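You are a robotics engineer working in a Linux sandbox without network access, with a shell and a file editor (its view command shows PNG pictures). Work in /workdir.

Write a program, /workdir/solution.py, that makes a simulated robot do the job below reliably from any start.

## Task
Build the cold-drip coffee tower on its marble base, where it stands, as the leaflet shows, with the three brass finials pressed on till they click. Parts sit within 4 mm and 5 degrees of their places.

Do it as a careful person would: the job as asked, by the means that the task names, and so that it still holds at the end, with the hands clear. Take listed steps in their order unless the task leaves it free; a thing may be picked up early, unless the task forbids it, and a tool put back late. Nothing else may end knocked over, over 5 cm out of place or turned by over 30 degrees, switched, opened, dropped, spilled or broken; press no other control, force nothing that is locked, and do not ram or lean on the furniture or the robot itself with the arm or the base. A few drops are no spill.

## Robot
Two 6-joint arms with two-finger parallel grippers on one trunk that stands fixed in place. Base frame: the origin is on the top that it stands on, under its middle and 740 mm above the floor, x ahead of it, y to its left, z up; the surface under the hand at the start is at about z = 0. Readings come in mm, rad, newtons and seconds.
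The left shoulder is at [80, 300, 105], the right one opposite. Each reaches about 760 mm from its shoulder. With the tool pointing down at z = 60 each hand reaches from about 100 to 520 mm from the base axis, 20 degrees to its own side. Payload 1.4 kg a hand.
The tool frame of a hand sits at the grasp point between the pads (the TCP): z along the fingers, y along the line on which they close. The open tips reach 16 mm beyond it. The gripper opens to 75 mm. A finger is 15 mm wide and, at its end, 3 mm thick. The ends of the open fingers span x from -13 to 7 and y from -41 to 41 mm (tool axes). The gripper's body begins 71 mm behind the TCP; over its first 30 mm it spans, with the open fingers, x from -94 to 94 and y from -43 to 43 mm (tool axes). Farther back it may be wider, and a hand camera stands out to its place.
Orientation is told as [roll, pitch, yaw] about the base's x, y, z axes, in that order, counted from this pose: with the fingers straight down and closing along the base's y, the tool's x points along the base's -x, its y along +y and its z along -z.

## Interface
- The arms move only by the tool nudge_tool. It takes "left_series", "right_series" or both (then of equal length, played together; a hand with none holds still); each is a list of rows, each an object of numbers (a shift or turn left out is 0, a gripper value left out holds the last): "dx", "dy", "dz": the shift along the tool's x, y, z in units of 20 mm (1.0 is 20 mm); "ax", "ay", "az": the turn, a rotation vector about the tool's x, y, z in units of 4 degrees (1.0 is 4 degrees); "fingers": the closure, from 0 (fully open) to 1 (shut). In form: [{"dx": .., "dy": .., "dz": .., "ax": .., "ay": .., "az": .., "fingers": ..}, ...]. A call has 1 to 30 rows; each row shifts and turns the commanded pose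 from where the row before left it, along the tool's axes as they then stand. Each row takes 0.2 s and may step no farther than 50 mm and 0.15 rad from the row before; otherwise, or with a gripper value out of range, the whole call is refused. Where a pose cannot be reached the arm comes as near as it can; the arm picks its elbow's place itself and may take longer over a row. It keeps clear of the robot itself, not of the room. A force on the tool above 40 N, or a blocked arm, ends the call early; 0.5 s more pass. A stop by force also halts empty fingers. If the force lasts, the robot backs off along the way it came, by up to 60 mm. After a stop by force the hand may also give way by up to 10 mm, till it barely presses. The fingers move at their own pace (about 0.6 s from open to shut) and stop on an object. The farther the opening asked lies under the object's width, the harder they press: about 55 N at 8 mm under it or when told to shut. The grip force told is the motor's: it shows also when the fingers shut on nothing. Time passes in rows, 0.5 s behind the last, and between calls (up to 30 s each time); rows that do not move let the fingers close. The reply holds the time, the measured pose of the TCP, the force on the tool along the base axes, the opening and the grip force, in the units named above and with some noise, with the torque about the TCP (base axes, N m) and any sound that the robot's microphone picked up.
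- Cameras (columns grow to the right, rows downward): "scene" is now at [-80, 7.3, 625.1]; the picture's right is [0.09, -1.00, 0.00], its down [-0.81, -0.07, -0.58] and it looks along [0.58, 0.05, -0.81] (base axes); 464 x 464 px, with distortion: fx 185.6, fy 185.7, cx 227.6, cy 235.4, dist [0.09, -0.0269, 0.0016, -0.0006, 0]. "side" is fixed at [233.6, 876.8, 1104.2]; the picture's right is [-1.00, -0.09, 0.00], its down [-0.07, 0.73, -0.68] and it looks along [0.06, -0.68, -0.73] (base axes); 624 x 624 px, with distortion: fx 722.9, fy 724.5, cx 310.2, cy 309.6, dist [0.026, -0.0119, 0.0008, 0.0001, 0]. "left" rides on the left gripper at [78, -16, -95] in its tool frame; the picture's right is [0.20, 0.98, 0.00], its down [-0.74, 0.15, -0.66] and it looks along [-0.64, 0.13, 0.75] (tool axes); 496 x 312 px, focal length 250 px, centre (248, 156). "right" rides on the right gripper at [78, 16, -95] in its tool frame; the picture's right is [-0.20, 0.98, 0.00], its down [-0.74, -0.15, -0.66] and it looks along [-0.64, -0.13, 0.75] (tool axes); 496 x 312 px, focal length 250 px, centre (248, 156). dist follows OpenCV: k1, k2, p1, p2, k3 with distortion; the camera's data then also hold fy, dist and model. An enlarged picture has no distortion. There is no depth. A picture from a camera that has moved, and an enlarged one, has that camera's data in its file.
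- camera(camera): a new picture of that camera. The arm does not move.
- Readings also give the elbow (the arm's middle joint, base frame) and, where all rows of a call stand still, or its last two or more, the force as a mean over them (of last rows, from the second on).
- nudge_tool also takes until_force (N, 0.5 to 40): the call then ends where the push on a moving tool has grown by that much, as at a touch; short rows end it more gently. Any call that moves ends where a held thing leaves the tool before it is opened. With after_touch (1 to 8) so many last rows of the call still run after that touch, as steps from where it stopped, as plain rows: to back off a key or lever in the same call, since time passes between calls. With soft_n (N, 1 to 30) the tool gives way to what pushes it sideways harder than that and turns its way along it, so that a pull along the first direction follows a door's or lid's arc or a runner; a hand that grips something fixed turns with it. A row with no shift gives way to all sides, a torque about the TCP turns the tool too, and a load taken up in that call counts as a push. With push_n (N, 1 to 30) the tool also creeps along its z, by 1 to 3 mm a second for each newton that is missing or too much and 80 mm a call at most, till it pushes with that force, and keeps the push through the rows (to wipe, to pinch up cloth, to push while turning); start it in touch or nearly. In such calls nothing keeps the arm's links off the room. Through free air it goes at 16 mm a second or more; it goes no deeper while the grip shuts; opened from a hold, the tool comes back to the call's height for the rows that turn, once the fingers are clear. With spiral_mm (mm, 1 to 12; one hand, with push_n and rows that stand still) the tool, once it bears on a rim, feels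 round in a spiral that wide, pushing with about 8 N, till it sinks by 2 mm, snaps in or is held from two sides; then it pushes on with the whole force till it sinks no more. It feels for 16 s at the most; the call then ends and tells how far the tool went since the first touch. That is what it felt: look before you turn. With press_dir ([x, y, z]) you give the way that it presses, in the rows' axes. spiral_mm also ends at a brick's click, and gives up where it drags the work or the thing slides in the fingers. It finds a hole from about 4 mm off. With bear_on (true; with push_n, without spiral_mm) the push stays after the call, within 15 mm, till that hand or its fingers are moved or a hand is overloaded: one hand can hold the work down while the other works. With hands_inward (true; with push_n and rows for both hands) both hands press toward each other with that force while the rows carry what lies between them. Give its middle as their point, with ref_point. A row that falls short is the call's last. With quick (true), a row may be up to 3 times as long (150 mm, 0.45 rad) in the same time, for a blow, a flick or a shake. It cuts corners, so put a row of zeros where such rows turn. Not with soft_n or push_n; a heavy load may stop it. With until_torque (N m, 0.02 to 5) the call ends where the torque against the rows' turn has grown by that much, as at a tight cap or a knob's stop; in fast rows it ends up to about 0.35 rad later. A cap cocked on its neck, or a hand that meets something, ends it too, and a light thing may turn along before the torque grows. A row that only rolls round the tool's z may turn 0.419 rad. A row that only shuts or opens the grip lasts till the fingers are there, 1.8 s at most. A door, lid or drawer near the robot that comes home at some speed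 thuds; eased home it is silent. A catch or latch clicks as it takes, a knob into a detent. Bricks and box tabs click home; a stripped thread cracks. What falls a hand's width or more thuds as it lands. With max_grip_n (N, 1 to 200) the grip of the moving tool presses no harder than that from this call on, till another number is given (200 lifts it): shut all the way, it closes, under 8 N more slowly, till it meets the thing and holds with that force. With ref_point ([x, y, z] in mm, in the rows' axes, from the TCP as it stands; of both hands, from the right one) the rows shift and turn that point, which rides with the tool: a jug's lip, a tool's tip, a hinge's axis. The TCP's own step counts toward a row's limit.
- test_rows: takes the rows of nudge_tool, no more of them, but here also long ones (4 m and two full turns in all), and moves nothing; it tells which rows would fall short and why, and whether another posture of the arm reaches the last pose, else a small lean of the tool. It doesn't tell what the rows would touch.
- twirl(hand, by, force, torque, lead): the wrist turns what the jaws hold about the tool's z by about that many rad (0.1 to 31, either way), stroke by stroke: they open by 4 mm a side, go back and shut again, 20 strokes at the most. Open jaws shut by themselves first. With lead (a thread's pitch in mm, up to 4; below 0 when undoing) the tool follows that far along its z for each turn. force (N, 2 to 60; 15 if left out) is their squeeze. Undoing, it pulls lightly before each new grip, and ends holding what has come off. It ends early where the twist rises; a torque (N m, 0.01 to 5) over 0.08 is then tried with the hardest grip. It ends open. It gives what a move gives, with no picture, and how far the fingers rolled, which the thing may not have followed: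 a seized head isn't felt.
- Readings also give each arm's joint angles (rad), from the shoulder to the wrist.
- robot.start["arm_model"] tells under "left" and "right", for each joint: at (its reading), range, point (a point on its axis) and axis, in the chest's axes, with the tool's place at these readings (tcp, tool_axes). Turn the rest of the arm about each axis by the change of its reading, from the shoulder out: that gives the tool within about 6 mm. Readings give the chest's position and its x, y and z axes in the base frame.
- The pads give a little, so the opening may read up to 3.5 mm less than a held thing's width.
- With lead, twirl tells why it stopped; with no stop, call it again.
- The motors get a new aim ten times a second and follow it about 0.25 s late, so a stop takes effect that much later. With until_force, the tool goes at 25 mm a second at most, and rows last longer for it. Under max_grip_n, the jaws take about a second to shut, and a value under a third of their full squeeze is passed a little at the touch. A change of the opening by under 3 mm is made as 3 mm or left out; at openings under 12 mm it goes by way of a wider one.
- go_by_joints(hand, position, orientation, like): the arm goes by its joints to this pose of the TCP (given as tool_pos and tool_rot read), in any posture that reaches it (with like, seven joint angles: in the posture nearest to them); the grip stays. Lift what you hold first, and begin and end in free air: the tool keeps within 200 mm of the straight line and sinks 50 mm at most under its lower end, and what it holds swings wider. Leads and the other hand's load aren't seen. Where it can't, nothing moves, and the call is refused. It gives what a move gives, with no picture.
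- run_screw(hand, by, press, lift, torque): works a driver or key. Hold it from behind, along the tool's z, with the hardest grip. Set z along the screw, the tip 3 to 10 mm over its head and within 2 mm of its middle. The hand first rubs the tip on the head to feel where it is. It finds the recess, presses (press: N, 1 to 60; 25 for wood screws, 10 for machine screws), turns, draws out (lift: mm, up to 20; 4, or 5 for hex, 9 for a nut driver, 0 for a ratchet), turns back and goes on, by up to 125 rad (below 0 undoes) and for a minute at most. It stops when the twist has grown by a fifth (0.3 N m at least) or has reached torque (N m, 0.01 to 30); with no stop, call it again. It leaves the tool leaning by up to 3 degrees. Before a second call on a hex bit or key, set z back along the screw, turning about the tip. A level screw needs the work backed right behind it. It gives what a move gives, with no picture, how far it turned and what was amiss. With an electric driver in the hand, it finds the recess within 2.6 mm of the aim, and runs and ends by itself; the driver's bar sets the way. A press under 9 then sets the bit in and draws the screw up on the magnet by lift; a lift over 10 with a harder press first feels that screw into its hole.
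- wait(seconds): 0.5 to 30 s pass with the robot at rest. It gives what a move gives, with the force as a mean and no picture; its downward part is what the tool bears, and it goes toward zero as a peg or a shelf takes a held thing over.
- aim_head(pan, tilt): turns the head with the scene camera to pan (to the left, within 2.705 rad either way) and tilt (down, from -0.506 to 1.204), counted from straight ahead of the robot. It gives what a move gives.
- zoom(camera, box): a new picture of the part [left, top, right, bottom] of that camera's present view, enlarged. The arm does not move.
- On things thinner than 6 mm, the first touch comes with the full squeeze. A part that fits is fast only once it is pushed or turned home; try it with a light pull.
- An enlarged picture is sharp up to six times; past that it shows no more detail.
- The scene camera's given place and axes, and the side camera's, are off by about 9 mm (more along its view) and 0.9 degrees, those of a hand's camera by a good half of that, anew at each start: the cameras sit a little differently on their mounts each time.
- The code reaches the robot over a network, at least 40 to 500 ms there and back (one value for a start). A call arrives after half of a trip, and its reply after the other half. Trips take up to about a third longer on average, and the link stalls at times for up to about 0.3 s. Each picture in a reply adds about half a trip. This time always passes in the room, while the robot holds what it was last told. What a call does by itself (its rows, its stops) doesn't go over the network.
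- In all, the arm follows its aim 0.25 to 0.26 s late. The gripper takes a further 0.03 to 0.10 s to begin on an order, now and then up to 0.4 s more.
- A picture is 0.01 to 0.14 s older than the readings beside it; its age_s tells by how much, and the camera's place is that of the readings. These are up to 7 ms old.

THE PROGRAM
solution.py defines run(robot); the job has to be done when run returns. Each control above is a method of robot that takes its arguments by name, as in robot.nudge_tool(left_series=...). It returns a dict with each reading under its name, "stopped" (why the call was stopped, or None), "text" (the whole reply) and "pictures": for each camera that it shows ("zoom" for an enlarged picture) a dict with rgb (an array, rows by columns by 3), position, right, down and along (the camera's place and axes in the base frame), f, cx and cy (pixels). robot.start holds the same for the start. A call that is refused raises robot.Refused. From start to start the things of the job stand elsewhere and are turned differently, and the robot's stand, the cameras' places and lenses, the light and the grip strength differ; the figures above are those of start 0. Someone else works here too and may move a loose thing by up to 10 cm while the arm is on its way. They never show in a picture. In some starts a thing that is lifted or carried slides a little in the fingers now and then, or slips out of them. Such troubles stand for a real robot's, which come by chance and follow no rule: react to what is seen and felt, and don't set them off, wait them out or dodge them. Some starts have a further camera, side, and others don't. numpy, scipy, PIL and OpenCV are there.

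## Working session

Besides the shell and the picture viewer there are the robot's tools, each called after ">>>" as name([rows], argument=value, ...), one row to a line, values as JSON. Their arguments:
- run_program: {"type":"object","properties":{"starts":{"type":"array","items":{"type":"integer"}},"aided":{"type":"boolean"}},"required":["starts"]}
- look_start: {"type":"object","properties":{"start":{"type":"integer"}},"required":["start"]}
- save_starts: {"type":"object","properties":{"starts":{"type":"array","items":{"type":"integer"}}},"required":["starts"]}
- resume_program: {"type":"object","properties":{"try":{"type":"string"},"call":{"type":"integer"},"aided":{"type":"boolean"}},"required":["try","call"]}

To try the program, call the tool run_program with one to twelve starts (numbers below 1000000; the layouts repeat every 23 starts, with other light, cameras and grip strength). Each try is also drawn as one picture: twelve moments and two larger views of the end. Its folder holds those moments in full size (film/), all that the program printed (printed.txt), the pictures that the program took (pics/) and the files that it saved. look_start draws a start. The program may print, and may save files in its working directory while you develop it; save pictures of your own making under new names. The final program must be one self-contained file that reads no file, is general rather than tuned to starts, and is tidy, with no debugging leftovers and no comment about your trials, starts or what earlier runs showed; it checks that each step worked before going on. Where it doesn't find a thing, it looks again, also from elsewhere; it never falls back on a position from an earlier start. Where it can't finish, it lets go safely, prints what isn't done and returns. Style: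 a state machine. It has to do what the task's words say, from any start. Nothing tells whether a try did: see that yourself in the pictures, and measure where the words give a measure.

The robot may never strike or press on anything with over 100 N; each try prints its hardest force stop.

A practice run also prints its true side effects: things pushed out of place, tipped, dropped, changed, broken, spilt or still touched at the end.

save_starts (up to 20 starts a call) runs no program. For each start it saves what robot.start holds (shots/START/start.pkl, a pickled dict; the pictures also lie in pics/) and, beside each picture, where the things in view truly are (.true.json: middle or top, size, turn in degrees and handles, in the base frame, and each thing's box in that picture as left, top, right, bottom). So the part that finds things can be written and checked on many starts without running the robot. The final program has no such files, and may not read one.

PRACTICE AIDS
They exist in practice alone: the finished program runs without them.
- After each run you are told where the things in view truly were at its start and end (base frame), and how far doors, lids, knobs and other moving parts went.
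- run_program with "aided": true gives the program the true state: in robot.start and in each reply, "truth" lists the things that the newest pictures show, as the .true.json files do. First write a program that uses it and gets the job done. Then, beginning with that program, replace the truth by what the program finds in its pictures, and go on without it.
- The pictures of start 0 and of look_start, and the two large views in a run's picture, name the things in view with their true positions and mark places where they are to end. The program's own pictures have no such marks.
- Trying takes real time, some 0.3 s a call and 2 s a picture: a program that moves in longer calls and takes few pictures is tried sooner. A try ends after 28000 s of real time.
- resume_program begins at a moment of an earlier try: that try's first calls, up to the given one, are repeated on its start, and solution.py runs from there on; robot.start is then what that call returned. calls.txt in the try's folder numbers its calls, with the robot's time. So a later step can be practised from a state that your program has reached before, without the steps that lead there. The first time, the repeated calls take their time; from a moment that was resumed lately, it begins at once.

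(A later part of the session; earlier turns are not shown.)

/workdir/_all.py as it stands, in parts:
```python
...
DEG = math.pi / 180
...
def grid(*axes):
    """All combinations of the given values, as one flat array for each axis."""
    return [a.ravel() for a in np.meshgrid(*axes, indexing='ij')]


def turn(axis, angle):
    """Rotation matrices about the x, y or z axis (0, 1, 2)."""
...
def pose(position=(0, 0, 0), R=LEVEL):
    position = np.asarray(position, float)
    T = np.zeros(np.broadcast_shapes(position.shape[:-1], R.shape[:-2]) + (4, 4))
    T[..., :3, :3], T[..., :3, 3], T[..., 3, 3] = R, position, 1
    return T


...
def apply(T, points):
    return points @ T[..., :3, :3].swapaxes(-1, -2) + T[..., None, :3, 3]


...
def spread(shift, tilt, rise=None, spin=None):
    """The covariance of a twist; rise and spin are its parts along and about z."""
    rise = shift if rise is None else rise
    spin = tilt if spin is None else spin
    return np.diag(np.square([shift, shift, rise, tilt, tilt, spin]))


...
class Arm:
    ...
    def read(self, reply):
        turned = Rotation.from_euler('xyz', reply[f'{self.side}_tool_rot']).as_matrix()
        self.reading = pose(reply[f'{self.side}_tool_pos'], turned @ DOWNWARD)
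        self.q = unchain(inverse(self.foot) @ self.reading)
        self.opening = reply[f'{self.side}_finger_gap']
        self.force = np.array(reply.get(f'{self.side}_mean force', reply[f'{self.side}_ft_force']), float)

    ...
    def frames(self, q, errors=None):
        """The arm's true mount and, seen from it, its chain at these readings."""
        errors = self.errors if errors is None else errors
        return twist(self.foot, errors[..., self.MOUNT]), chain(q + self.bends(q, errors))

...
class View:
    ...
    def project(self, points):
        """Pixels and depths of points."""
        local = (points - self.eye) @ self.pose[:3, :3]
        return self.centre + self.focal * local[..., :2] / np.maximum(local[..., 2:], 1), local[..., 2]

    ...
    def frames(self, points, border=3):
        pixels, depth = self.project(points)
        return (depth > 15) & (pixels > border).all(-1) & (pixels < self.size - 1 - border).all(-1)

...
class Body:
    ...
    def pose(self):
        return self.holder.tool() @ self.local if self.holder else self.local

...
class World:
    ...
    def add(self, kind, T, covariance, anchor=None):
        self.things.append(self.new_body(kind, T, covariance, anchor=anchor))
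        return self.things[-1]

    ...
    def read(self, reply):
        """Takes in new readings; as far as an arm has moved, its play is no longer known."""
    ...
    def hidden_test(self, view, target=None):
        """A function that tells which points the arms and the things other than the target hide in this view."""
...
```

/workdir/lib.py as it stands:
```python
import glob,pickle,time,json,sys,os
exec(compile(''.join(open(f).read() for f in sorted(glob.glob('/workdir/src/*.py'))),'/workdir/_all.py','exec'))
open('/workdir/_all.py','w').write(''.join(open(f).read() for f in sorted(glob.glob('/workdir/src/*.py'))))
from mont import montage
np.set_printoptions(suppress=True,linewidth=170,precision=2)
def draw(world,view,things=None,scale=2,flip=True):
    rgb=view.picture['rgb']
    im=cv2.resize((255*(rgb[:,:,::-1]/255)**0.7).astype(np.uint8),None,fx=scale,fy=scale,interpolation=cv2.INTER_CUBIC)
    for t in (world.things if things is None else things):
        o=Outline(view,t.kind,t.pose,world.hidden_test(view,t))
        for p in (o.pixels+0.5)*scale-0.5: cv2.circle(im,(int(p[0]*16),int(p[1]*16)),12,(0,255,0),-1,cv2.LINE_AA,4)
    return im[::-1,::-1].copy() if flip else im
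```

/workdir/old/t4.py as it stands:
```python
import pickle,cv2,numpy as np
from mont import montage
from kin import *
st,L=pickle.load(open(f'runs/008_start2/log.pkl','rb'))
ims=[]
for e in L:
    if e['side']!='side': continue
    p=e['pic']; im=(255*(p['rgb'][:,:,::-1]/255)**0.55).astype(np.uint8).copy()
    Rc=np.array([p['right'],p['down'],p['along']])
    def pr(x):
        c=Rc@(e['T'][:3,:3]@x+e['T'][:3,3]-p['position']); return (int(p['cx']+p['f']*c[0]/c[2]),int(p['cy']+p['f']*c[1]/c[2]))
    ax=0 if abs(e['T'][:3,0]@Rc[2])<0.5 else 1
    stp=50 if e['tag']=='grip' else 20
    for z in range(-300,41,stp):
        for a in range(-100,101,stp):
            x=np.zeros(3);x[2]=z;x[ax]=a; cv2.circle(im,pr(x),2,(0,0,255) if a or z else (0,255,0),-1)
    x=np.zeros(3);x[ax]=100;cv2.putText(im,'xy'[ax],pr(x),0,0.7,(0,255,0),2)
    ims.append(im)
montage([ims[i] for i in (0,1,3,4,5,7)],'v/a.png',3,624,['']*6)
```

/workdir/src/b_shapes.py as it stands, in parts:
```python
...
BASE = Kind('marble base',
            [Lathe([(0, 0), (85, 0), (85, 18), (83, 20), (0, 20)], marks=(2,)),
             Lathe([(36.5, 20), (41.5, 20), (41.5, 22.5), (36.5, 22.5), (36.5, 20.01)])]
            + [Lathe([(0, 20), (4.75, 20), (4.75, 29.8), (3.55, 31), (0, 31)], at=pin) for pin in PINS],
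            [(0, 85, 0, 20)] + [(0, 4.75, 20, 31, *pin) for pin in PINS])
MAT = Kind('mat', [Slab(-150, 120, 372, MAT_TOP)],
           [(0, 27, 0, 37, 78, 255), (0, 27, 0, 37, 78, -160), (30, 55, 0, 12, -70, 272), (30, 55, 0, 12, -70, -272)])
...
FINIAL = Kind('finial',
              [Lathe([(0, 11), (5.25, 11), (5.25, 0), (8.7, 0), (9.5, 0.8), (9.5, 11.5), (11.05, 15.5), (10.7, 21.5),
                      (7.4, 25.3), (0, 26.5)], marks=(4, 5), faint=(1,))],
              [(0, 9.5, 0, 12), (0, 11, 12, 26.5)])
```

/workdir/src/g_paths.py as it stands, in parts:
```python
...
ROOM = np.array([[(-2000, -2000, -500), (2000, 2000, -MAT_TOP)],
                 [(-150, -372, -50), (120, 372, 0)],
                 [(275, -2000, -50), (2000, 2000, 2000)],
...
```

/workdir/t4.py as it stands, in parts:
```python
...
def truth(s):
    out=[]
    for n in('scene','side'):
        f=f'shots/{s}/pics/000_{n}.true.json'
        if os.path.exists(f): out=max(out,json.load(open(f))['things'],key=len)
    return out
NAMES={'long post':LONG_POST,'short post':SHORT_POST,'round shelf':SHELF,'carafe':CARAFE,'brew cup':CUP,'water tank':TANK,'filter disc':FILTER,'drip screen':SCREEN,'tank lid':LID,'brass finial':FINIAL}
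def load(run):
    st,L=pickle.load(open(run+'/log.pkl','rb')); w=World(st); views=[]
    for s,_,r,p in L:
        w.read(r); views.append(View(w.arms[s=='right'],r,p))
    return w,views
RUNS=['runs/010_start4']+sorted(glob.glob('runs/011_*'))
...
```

```bash
cd /workdir && sed -i 's/Slab(-150, 120, 372, MAT_TOP)/Slab(-146, 124, 372, MAT_TOP)/' src/b_shapes.py && sed -i 's/\[(-150, -372, -50), (120, 372, 0)\]/[(-146, -372, -50), (124, 372, 0)]/' src/g_paths.py && cat > t5.py <<'E'
from t4 import *
cal=pickle.load(open('cal.pkl','rb')); KN={k.name:k for k in (BASE,MAT,*NAMES.values())}
def ring(r,z,n=8): a=np.arange(n)*2*np.pi/n; return np.c_[r*np.cos(a),r*np.sin(a),0*a+z]
def axis(*z): return np.c_[np.zeros((len(z),2)),z]
S={'marble base':[('marble',np.vstack([ring(20,20),ring(74,20,12)]))],'long post':[('oak',axis(40,60,80,100)),('brass',axis(7,132))],'short post':[('walnut',axis(35,55,75,90))],
 'shelf':[('shelfw',ring(42,10))],'carafe':[('glass',axis(20,35,50)),('collar',ring(26,79))],'brew cup':[('amber',axis(45,60,75))],'water tank':[('blue',axis(45,60,75,90))],
 'filter disc':[('white',ring(15,3)),('knob',axis(40))],'drip screen':[('steel',ring(22,8))],'lid':[('lidw',ring(19,14))],'finial':[('fin',axis(10,18))],
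 'mat':[('mat',np.c_[np.array(grid(np.arange(-130,111,20.),np.arange(-350,351,20.))).T,np.zeros(13*36)]),('table',np.c_[np.array(grid(np.r_[-230,-200,170,200.],np.arange(-250,351,20.))).T,np.zeros(4*31)-8])]}
F={}
for run in RUNS:
    w,views=load(run); poses,things,arms=cal[run]
    for a,(e,c) in zip(w.arms,arms): a.errors=e; a.camera.local=c
    for n,T in things: w.add(KN[n],T,spread(1,1))
    s=int(run.split('start')[1]); O=np.array([t for t in truth(s) if t['name']=='short post'][0]['centre'][:2])+[52,142]
    for t in truth(s):
        if t['name']=='brass finial' and t['tilt']==84: w.add(FINIAL,things[0][1]@pose(np.array(t['centre'])-[O[0]+70,O[1],8],turn(2,t['yaw']*DEG+np.pi)@turn(1,84*DEG))@pose((0,0,-13)),spread(1,1))
    line_=[]
    for v,T in zip(views,poses):
        w.read(v.readings); v.pose=T; got={}
        for t in w.things:
            for m,P in S[t.kind.name]:
                P=apply(t.pose,P); ok=v.frames(P)&~w.hidden_test(v,t)(P)
                if m=='collar': ok&=np.sum((P-t.middle)*(v.eye-t.middle)*[1,1,0],1)>0
                u=np.rint(v.project(P[ok])[0]).astype(int); got.setdefault(m,[]).extend(v.rgb[u[:,1],u[:,0]])
        if len(got['mat'])<20: line_.append('-'); continue
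        ref=np.median(got['mat'],0); line_.append('%d'%ref[1])
        if v is views[0] or v is views[9]: line_.append(str(np.log(ref[:2]/ref[1:])))
        for m,c in got.items():
            if c: c=np.log(np.array(c)+4)-np.log(ref+4); F.setdefault(m,[]).append(np.c_[c[:,0]-c[:,1],c[:,1]-c[:,2],c[:,1]])
    print(s,' '.join(line_))
for m,c in F.items():
    c=np.vstack(c); p=np.percentile(c,[10,50,90],axis=0); print(f'{m:8s}',len(c),'R/G',p[:,0],'G/B',p[:,1],'L',p[:,2])
E
python3 t5.py
```

```text
4 101 [-0.02  0.05] 93 94 93 91 106 101 99 85 103 [-0.01  0.01] 95 91 93 97 101 95 98 -
0 126 [0.03 0.04] 123 118 121 117 120 125 117 79 106 [0.02 0.05] 115 90 101 102 114 105 108 -
1 128 [-0.    0.04] 104 110 103 110 111 102 111 95 117 [-0.    0.05] 116 116 107 109 104 117 114 95
13 132 [0.01 0.04] 122 130 125 129 126 126 128 80 109 [0.04 0.03] 104 85 106 101 105 110 94 -
15 96 [-0.02  0.04] 86 87 84 93 86 78 89 75 104 [0.01 0.07] 100 87 105 104 91 96 113 -
18 97 [0.04 0.05] 82 89 86 100 93 103 101 86 97 [0.   0.03] 88 82 105 91 87 96 101 -
20 110 [-0.06 -0.04] 101 119 104 115 113 108 98 80 118 [-0.04  0.  ] 124 99 112 107 114 109 122 94
21 96 [0.   0.04] 93 83 76 92 94 93 91 76 109 [0.   0.03] 98 105 111 107 108 114 114 -
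3 120 [0.02 0.03] 98 105 108 108 107 112 88 82 128 [0.08 0.05] 113 108 119 122 104 111 120 99
32 119 [0.03 0.07] 99 96 103 106 100 99 101 99 108 [0.04 0.11] 97 86 110 97 107 100 108 -
5 111 [0.03 0.04] 97 96 89 99 98 95 90 79 122 [-0.    0.05] 104 109 107 106 103 111 119 91
6 112 [-0.02  0.04] 94 93 89 99 95 103 93 79 105 [0.02 0.02] 98 89 92 89 85 94 99 80
7 115 [0.02 0.06] 102 119 106 115 110 112 113 95 99 [-0.02  0.05] 96 84 96 89 84 93 109 64
marble   2310 R/G [-0.01  0.01  0.03] G/B [-0.01  0.    0.03] L [0.22 0.41 0.56]
mat      27045 R/G [-0.04  0.    0.03] G/B [-0.02  0.    0.04] L [-0.41  0.    0.16]
table    11175 R/G [0.12 0.23 0.28] G/B [0.17 0.3  0.36] L [-0.26  0.03  0.18]
oak      957 R/G [0.24 0.28 0.32] G/B [0.39 0.45 0.52] L [-0.68 -0.49 -0.33]
brass    458 R/G [0.23 0.28 0.45] G/B [0.4  0.71 1.39] L [-0.78 -0.56 -0.37]
glass    312 R/G [-0.1  -0.07  0.11] G/B [-0.02 -0.    0.15] L [-0.21  0.05  0.14]
collar   402 R/G [0.26 0.35 0.39] G/B [0.3  0.43 0.51] L [-0.74 -0.53 -0.19]
blue     420 R/G [-0.38 -0.32 -0.27] G/B [-0.28 -0.25 -0.19] L [-0.47 -0.33 -0.17]
lidw     760 R/G [-0.25  0.25  0.3 ] G/B [-0.19  0.17  0.26] L [-1.03 -0.82 -0.34]
fin      298 R/G [0.12 0.25 0.35] G/B [0.47 0.92 1.2 ] L [-0.5  -0.2   0.48]
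walnut   1195 R/G [0.24 0.31 0.38] G/B [0.18 0.27 0.38] L [-1.38 -1.13 -0.87]
shelfw   971 R/G [0.15 0.24 0.28] G/B [0.08 0.16 0.23] L [-0.69 -0.51 -0.27]
steel    746 R/G [-0.23  0.    0.03] G/B [-0.15  0.01  0.05] L [-0.49 -0.27 -0.05]
amber    241 R/G [0.36 0.46 0.51] G/B [0.51 0.73 0.98] L [-0.58 -0.48 -0.29]
white    310 R/G [-0.04  0.01  0.39] G/B [-0.02  0.    0.85] L [-0.33  0.52  0.66]
knob     43 R/G [-0.04  0.05  0.4 ] G/B [-0.    0.04  0.57] L [-0.51 -0.22  0.03]
```

```bash
cd /workdir && ls -la . src && wc -l src/*.py && cat src/a_geometry.py src/b_shapes.py
```

```text
.:
total 189380
drwxr-xr-x  9 agent agent     4096 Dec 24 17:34 .
drwxr-xr-x 22 root  root      4096 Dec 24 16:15 ..
-rw-r--r--  1 agent agent    51360 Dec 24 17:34 _all.py
-rw-r--r--  1 agent agent      724 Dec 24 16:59 arm0.py
-rw-r--r--  1 agent agent     2236 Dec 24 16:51 ba.py
-rw-r--r--  1 agent agent 61415209 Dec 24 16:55 ba0.pkl
-rw-r--r--  1 agent agent 45596656 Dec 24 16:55 ba1.pkl
-rw-r--r--  1 agent agent 61479543 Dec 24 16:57 ba2.pkl
-rw-r--r--  1 agent agent    79810 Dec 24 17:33 cal.pkl
-rw-r--r--  1 agent agent 25123399 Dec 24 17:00 close2.pkl
-rw-r--r--  1 agent agent     3438 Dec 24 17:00 dev.py
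-rw-r--r--  1 agent agent     1884 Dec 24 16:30 kin.py
-rw-r--r--  1 agent agent      830 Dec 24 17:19 lib.py
-rw-r--r--  1 agent agent      793 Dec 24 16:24 mont.py
drwxr-xr-x  2 agent agent     4096 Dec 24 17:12 old
drwxr-xr-x  2 agent agent     4096 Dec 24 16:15 pics
drwxr-xr-x 24 agent agent     4096 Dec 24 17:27 runs
drwxr-xr-x 27 agent agent     4096 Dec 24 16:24 shots
-rw-r--r--  1 agent agent    52553 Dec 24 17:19 solution.py
drwxr-xr-x  2 agent agent     4096 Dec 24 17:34 src
drwxr-xr-x  3 agent agent     4096 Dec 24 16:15 start0
-rw-r--r--  1 agent agent      774 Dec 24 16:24 survey.py
-rw-r--r--  1 agent agent     1165 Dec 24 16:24 survey2.py
-rw-r--r--  1 agent agent     1645 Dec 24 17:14 t1.py
-rw-r--r--  1 agent agent     1437 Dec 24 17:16 t2.py
-rw-r--r--  1 agent agent      367 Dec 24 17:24 t3.py
-rw-r--r--  1 agent agent     2218 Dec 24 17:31 t4.py
-rw-r--r--  1 agent agent     2453 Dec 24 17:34 t5.py
drwxr-xr-x  2 agent agent     4096 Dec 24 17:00 v
-rw-r--r--  1 agent agent     8245 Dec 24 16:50 vis.py
-rw-r--r--  1 agent agent     1193 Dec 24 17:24 x1.py
-rw-r--r--  1 agent agent     2807 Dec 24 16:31 xarm.py

src:
total 72
drwxr-xr-x 2 agent agent 4096 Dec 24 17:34 .
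drwxr-xr-x 9 agent agent 4096 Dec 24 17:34 ..
-rw-r--r-- 1 agent agent 3856 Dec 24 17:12 a_geometry.py
-rw-r--r-- 1 agent agent 9558 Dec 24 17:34 b_shapes.py
-rw-r--r-- 1 agent agent 9581 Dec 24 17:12 c_arm.py
-rw-r--r-- 1 agent agent 8185 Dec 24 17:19 d_view.py
-rw-r--r-- 1 agent agent 6739 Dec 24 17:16 e_world.py
-rw-r--r-- 1 agent agent 8641 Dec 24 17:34 g_paths.py
-rw-r--r-- 1 agent agent 4800 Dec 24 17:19 h_hands.py
  120 src/a_geometry.py
  195 src/b_shapes.py
  171 src/c_arm.py
  158 src/d_view.py
  145 src/e_world.py
  163 src/g_paths.py
   95 src/h_hands.py
 1047 total
"""Builds the cold-drip coffee tower on its marble base.

Every part is a solid of revolution, so one edge model serves to find it, to measure it and to keep clear of it.
A Kalman filter holds the places of the parts together with the errors of the arms and of their cameras; each
picture of the hand cameras corrects it. A state machine (class Job) takes the leaflet's steps one by one.
Lengths are in mm, angles in rad, forces in N; poses are 4 x 4 matrices in the base frame.
"""
import itertools
import math
from dataclasses import dataclass
from enum import Enum, auto

import cv2
import numpy as np
from scipy.linalg import block_diag
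from scipy.ndimage import maximum_filter
from scipy.sparse.csgraph import dijkstra
from scipy.spatial.transform import Rotation

# ---------------------------------------------------------------------------------------------------- geometry

DEG = math.pi / 180
UP = np.array([0.0, 0.0, 1.0])
LEVEL = np.eye(3)
DOWNWARD = np.diag([-1.0, 1.0, -1.0])


def norm(v):
    return np.linalg.norm(v, axis=-1)


def unit(v):
    v = np.asarray(v, float)
    return v / np.maximum(norm(v), 1e-12)[..., None]


def angle_between(a, b):
    return np.arccos(np.clip(np.sum(unit(a) * unit(b), -1), -1, 1))


def grid(*axes):
    """All combinations of the given values, as one flat array for each axis."""
    return [a.ravel() for a in np.meshgrid(*axes, indexing='ij')]


def turn(axis, angle):
    """Rotation matrices about the x, y or z axis (0, 1, 2)."""
    angle = np.asarray(angle, float)
    R = np.zeros(angle.shape + (3, 3))
    i, j = (axis + 1) % 3, (axis + 2) % 3
    R[..., axis, axis] = 1
    R[..., i, i] = R[..., j, j] = np.cos(angle)
    R[..., j, i] = np.sin(angle)
    R[..., i, j] = -np.sin(angle)
    return R


def rotation(vector):
    return Rotation.from_rotvec(np.array(vector, float)).as_matrix()


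def alignment(a, b):
    """The smallest rotation that takes the direction a to the direction b."""
    return rotation(unit(np.cross(a, b) + [1e-9, 0, 0]) * angle_between(a, b)[..., None])


def pose(position=(0, 0, 0), R=LEVEL):
    position = np.asarray(position, float)
    T = np.zeros(np.broadcast_shapes(position.shape[:-1], R.shape[:-2]) + (4, 4))
    T[..., :3, :3], T[..., :3, 3], T[..., 3, 3] = R, position, 1
    return T


def inverse(T):
    R = T[..., :3, :3].swapaxes(-1, -2)
    return pose(-(R @ T[..., :3, 3:])[..., 0], R)


def apply(T, points):
    return points @ T[..., :3, :3].swapaxes(-1, -2) + T[..., None, :3, 3]


def along(T, height):
    """The point at this height on the z axis of a pose."""
    return T[..., :3, 3] + height * T[..., :3, 2]


def shifted(T, shift):
    return pose(T[..., :3, 3] + shift, T[..., :3, :3])


def twist(T, x):
    """A pose shifted by x[:3] and turned by x[3:] about its own origin."""
    return pose(T[..., :3, 3] + x[..., :3], rotation(x[..., 3:6]) @ T[..., :3, :3])


def between(A, B):
    """The twist that takes the pose A to the pose B."""
    turned = Rotation.from_matrix(B[..., :3, :3] @ A[..., :3, :3].swapaxes(-1, -2)).as_rotvec()
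    return np.concatenate([B[..., :3, 3] - A[..., :3, 3], turned], -1)


def motion(points, origin):
    """How points move with a twist about the origin: n x 3 x 6."""
    arm = np.cross(LEVEL, (points - origin)[:, None, :]).swapaxes(1, 2)
    return np.concatenate([np.broadcast_to(LEVEL, arm.shape), arm], 2)


def transfer(origin, point):
    """The matrix that restates a twist about the origin as a twist about the point."""
    return np.vstack([motion(point[None], origin)[0], np.eye(6)[3:]])


def spread(shift, tilt, rise=None, spin=None):
    """The covariance of a twist; rise and spin are its parts along and about z."""
    rise = shift if rise is None else rise
    spin = tilt if spin is None else spin
    return np.diag(np.square([shift, shift, rise, tilt, tilt, spin]))


# ------------------------------------------------------------------------------------------------------ shapes

class Lathe:
    """A solid of revolution. Its profile (radius, height) runs from the foot outward, up and back in.

    marks are corners of the profile that show as a line though they are blunt, faint ones show no line;
    a clear solid hides nothing.
    """

    def __init__(self, profile, at=(0, 0), marks=(), faint=(), clear=False):
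        self.profile = p = np.array(profile, float)
        self.at, self.marks, self.faint, self.clear = np.array([*at, 0.0]), marks, faint, clear
        steps = np.diff(p, axis=0)
        self.length = norm(steps)
        self.normal = n = steps[:, ::-1] * [1, -1] / self.length[:, None]
        mitre = (n[:-1] + n[1:]) / np.maximum(1 + np.sum(n[:-1] * n[1:], 1), 0.5)[:, None]
        self.core = p - 0.25 * np.vstack([n[:1], mitre, n[-1:]])
        self.core[p[:, 0] == 0, 0] = 0
        self.centre = self.at + UP * (p[:, 1].min() + p[:, 1].max()) / 2
        self.reach = math.hypot(p[:, 0].max(), np.ptp(p[:, 1]) / 2)

    def edges(self, eye, pitch):
        """Points on the lines that show from the eye, pitch rad apart; rows hold a point and its tangent."""
        gap = pitch * max(norm(eye - self.centre), 60)
        rows = [self.flanks(eye - self.at, i, gap) for i in range(len(self.length))]
        rows += [self.circle(eye - self.at, i, gap) for i in range(1, len(self.length))]
        return np.vstack(rows) + np.r_[self.at, 0, 0, 0]

    def flanks(self, eye, i, gap):
        (r0, z0), (r1, z1), (outward, upward) = self.profile[i], self.profile[i + 1], self.normal[i]
        count = round(self.length[i] / gap)
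        grazing = (outward * r0 + upward * (z0 - eye[2])) / (outward * norm(eye[:2]) + 1e-9)
        if outward < 0.05 or abs(grazing) >= 1 or not count:
            return np.zeros((0, 6))
        side, s = grid([1, -1], (np.arange(count) + 0.5) / count)
        a = math.atan2(eye[1], eye[0]) + side * math.acos(grazing)
        radial = np.c_[np.cos(a), np.sin(a), 0 * a]
        run = (r1 - r0) * radial + (z1 - z0) * UP
        return np.c_[r0 * radial + z0 * UP + s[:, None] * run, unit(run)]

    def circle(self, eye, i, gap):
        (r, z), before, after = self.profile[i], self.normal[i - 1], self.normal[i]
        if r == 0 or i in self.faint:
            return np.zeros((0, 6))
        count = max(8, int(2 * math.pi * r / gap))
        a = (np.arange(count) + 0.5) * 2 * math.pi / count
        facing = [n[0] * (norm(eye[:2]) * np.cos(a) - r) + n[1] * (eye[2] - z) > 0 for n in (before, after)]
        convex = before[0] * after[1] - before[1] * after[0] > 1e-3
        sharp = before @ after < 0.55 or i in self.marks
        shows = (facing[0] != facing[1]) & convex | (facing[0] & facing[1] | self.clear) & sharp
        a = a[shows] + math.atan2(eye[1], eye[0])
        return np.c_[r * np.cos(a), r * np.sin(a), 0 * a + z, -np.sin(a), np.cos(a), 0 * a]

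    def hides(self, eye, points):
        """Which of the points lie behind the solid."""
        rays, centre = points - eye, self.centre - eye
        nearest = np.clip(rays @ centre / np.sum(rays * rays, 1), 0, 1)
        hidden = norm(rays * nearest[:, None] - centre) < self.reach
        if self.clear or not hidden.any():
            return np.zeros(len(points), bool)
        (ex, ey, ez), (dx, dy, dz) = eye - self.at, rays[hidden].T[:, :, None]
        (r0, z0), (widen, rise) = self.core[:-1].T, np.diff(self.core, axis=0).T
        with np.errstate(invalid='ignore', divide='ignore'):
            r, dr = r0 + widen / rise * (ez - z0), widen / rise * dz
            a, b, c = dx * dx + dy * dy - dr * dr, ex * dx + ey * dy - r * dr, ex * ex + ey * ey - r * r
            t = (np.multiply.outer([1, -1], np.sqrt(b * b - a * c)) - b) / a
            cone = ((t > 0) & (t < 1) & (np.abs((ez + t * dz - z0) / rise - 0.5) <= 0.5)).any(0)
            t = (z0 + rise / 2 - ez) / dz
            disc = (t > 0) & (t < 1) & (np.abs((np.hypot(ex + t * dx, ey + t * dy) - r0) / widen - 0.5) <= 0.5)
        hidden[hidden] = np.where(np.abs(rise) < 0.3, disc, cone).any(1)
        return hidden


class Wire:
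    """A chain of straight edges."""

    def __init__(self, corners):
        self.corners = np.array(corners, float)

    def edges(self, eye, pitch):
        rows = []
        for a, b in zip(self.corners[:-1], self.corners[1:]):
            count = max(1, int(norm(b - a) / (pitch * norm((a + b) / 2 - eye))))
            s = (np.arange(count) + 0.5) / count
            rows.append(np.c_[a + s[:, None] * (b - a), np.tile(unit(b - a), (count, 1))])
        return np.vstack(rows)

    @staticmethod
    def hides(eye, points):
        return np.zeros(len(points), bool)


class Slab(Wire):
    """A rectangular plate whose top lies at z = 0."""

    def __init__(self, near, far, half_width, thickness):
        super().__init__([(x, y * half_width, 0) for x, y in ((near, 1), (near, -1), (far, -1), (far, 1), (near, 1))])
        self.thickness = thickness

    def edges(self, eye, pitch):
        top = super().edges(eye, pitch)
        faces_eye = np.sum(np.cross(top[:, 3:], UP) * (eye - top[:, :3]), 1) > 0
        return np.vstack([top, top[faces_eye] - [0, 0, self.thickness, 0, 0, 0]])


@dataclass(eq=False)
class Kind:
    """A kind of thing, in its own frame: z runs up its axis from the foot.

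    shape is what the cameras see; tubes (inner radius, outer radius, bottom, top, x, y) are the room that it takes.
    """
    name: str
    shape: list
    tubes: list = ()

    def __post_init__(self):
        self.tubes = np.array([(*tube, 0, 0)[:6] for tube in self.tubes], float).reshape(-1, 6)
        self.height = self.tubes[:, 3].max(initial=0)
        self.radius = self.tubes[:, 1].max(initial=0)

    def edges(self, eye, pitch):
        return np.vstack([piece.edges(eye, pitch) for piece in self.shape])

    def hides(self, eye, points):
        return np.any([piece.hides(eye, points) for piece in self.shape], 0)

    def spheres(self):
        """Spheres (x, y, z, radius) that trace the thing's outside."""
        rows = []
        for inner, outer, bottom, top, x, y in self.tubes:
            size = min(outer, (top - bottom) / 2, 10)
            for ring in np.arange(outer - size, inner - size, -22).clip(0):
                count = 1 + int(2 * math.pi * ring / 17)
                a, z = grid(np.arange(count) * 2 * math.pi / count,
                            np.linspace(bottom + size, top - size, 1 + math.ceil((top - bottom - 2 * size) / 16)))
                rows.append(np.c_[x + ring * np.cos(a), y + ring * np.sin(a), z, 0 * z + size])
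        return np.vstack(rows)


PINS = [(62 * math.cos(a), 62 * math.sin(a)) for a in (0, 120 * DEG, 240 * DEG)]
MAT_TOP = 8
BASE_TOP = 20
SHELF_TOP = 10
PIN_LENGTH = 21
STEP = 32


def post(name, shoulder):
    top = shoulder + PIN_LENGTH
    profile = [(0, 0), (8.4, 0), (9.1, 0.7), (9.1, 14), (9.3, 14.2), (9.3, shoulder), (4.75, shoulder),
               (4.75, top - 1.2), (3.55, top), (0, top)]
    return Kind(name, [Lathe(profile, marks=(3,), faint=(4,))], [(0, 9.3, 0, shoulder), (0, 4.75, shoulder, top)])


def vessel(name, top):
    wall = [(25, STEP), (28, STEP), (28, top), (25, top), (25, top - 3)]
    return Kind(name, [Lathe(wall, clear=True)], [(25, 28, STEP, top), (0, 21, 0, STEP)])


BASE = Kind('marble base',
            [Lathe([(0, 0), (85, 0), (85, 18), (83, 20), (0, 20)], marks=(2,)),
             Lathe([(36.5, 20), (41.5, 20), (41.5, 22.5), (36.5, 22.5), (36.5, 20.01)])]
            + [Lathe([(0, 20), (4.75, 20), (4.75, 29.8), (3.55, 31), (0, 31)], at=pin) for pin in PINS],
            [(0, 85, 0, 20)] + [(0, 4.75, 20, 31, *pin) for pin in PINS])
MAT = Kind('mat', [Slab(-146, 124, 372, MAT_TOP)],
           [(0, 27, 0, 37, 78, 255), (0, 27, 0, 37, 78, -160), (30, 55, 0, 12, -70, 272), (30, 55, 0, 12, -70, -272)])
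CARAFE = Kind('carafe',
              [Lathe([(0, 0), (35.5, 0), (35.5, 50.5), (24.2, 69), (24.2, 92), (22, 92), (22, 89)], clear=True),
               Lathe([(24.2, 72.3), (26.3, 72.3), (26.3, 85.7), (24.2, 85.7), (24.2, 72.31)])],
              [(0, 36, 0, 54), (0, 31, 54, 64), (0, 26.3, 64, 92)])
LONG_POST = post('long post', 120)
SHORT_POST = post('short post', 105)
SHELF = Kind('shelf',
             [Lathe([(22, 0), (76, 0), (76, 10), (22, 10), (22, 0.01)])]
             + [Lathe([(6.4, 10), (5.4, 10), (5.4, 9)], at=pin, clear=True) for pin in PINS],
             [(22, 76, 0, 10)])
CUP = vessel('brew cup', 90)
TANK = vessel('water tank', 109)
FILTER = Kind('filter disc',
              [Lathe([(0, 0), (23.5, 0), (23.5, 3.5), (2.4, 3.5), (2.4, 31), (7, 31), (7, 46), (5, 48), (0, 48)])],
              [(0, 23.5, 0, 4), (0, 2.4, 4, 31), (0, 7, 31, 48)])
SCREEN = Kind('drip screen',
              [Lathe([(0, 0), (23.5, 0), (23.5, 5), (29.5, 5), (29.5, 8), (15, 8), (15, 21), (14, 22), (11, 22),
                      (11, 8), (0, 8)], faint=(9,))],
              [(0, 29.5, 0, 8), (0, 15, 8, 22)])
LID = Kind('lid',
           [Lathe([(0, 0), (23.5, 0), (23.5, 7), (29.5, 7), (29.5, 13.5), (28, 15), (5.5, 15), (5.5, 20), (8, 20),
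                   (9.5, 21.5), (9.5, 31.5), (8, 33), (0, 33)], marks=(5, 11))],
           [(0, 29.5, 0, 15), (0, 9.5, 15, 33)])
FINIAL = Kind('finial',
              [Lathe([(0, 11), (5.25, 11), (5.25, 0), (8.7, 0), (9.5, 0.8), (9.5, 11.5), (11.05, 15.5), (10.7, 21.5),
                      (7.4, 25.3), (0, 26.5)], marks=(4, 5), faint=(1,))],
              [(0, 9.5, 0, 12), (0, 11, 12, 26.5)])
```

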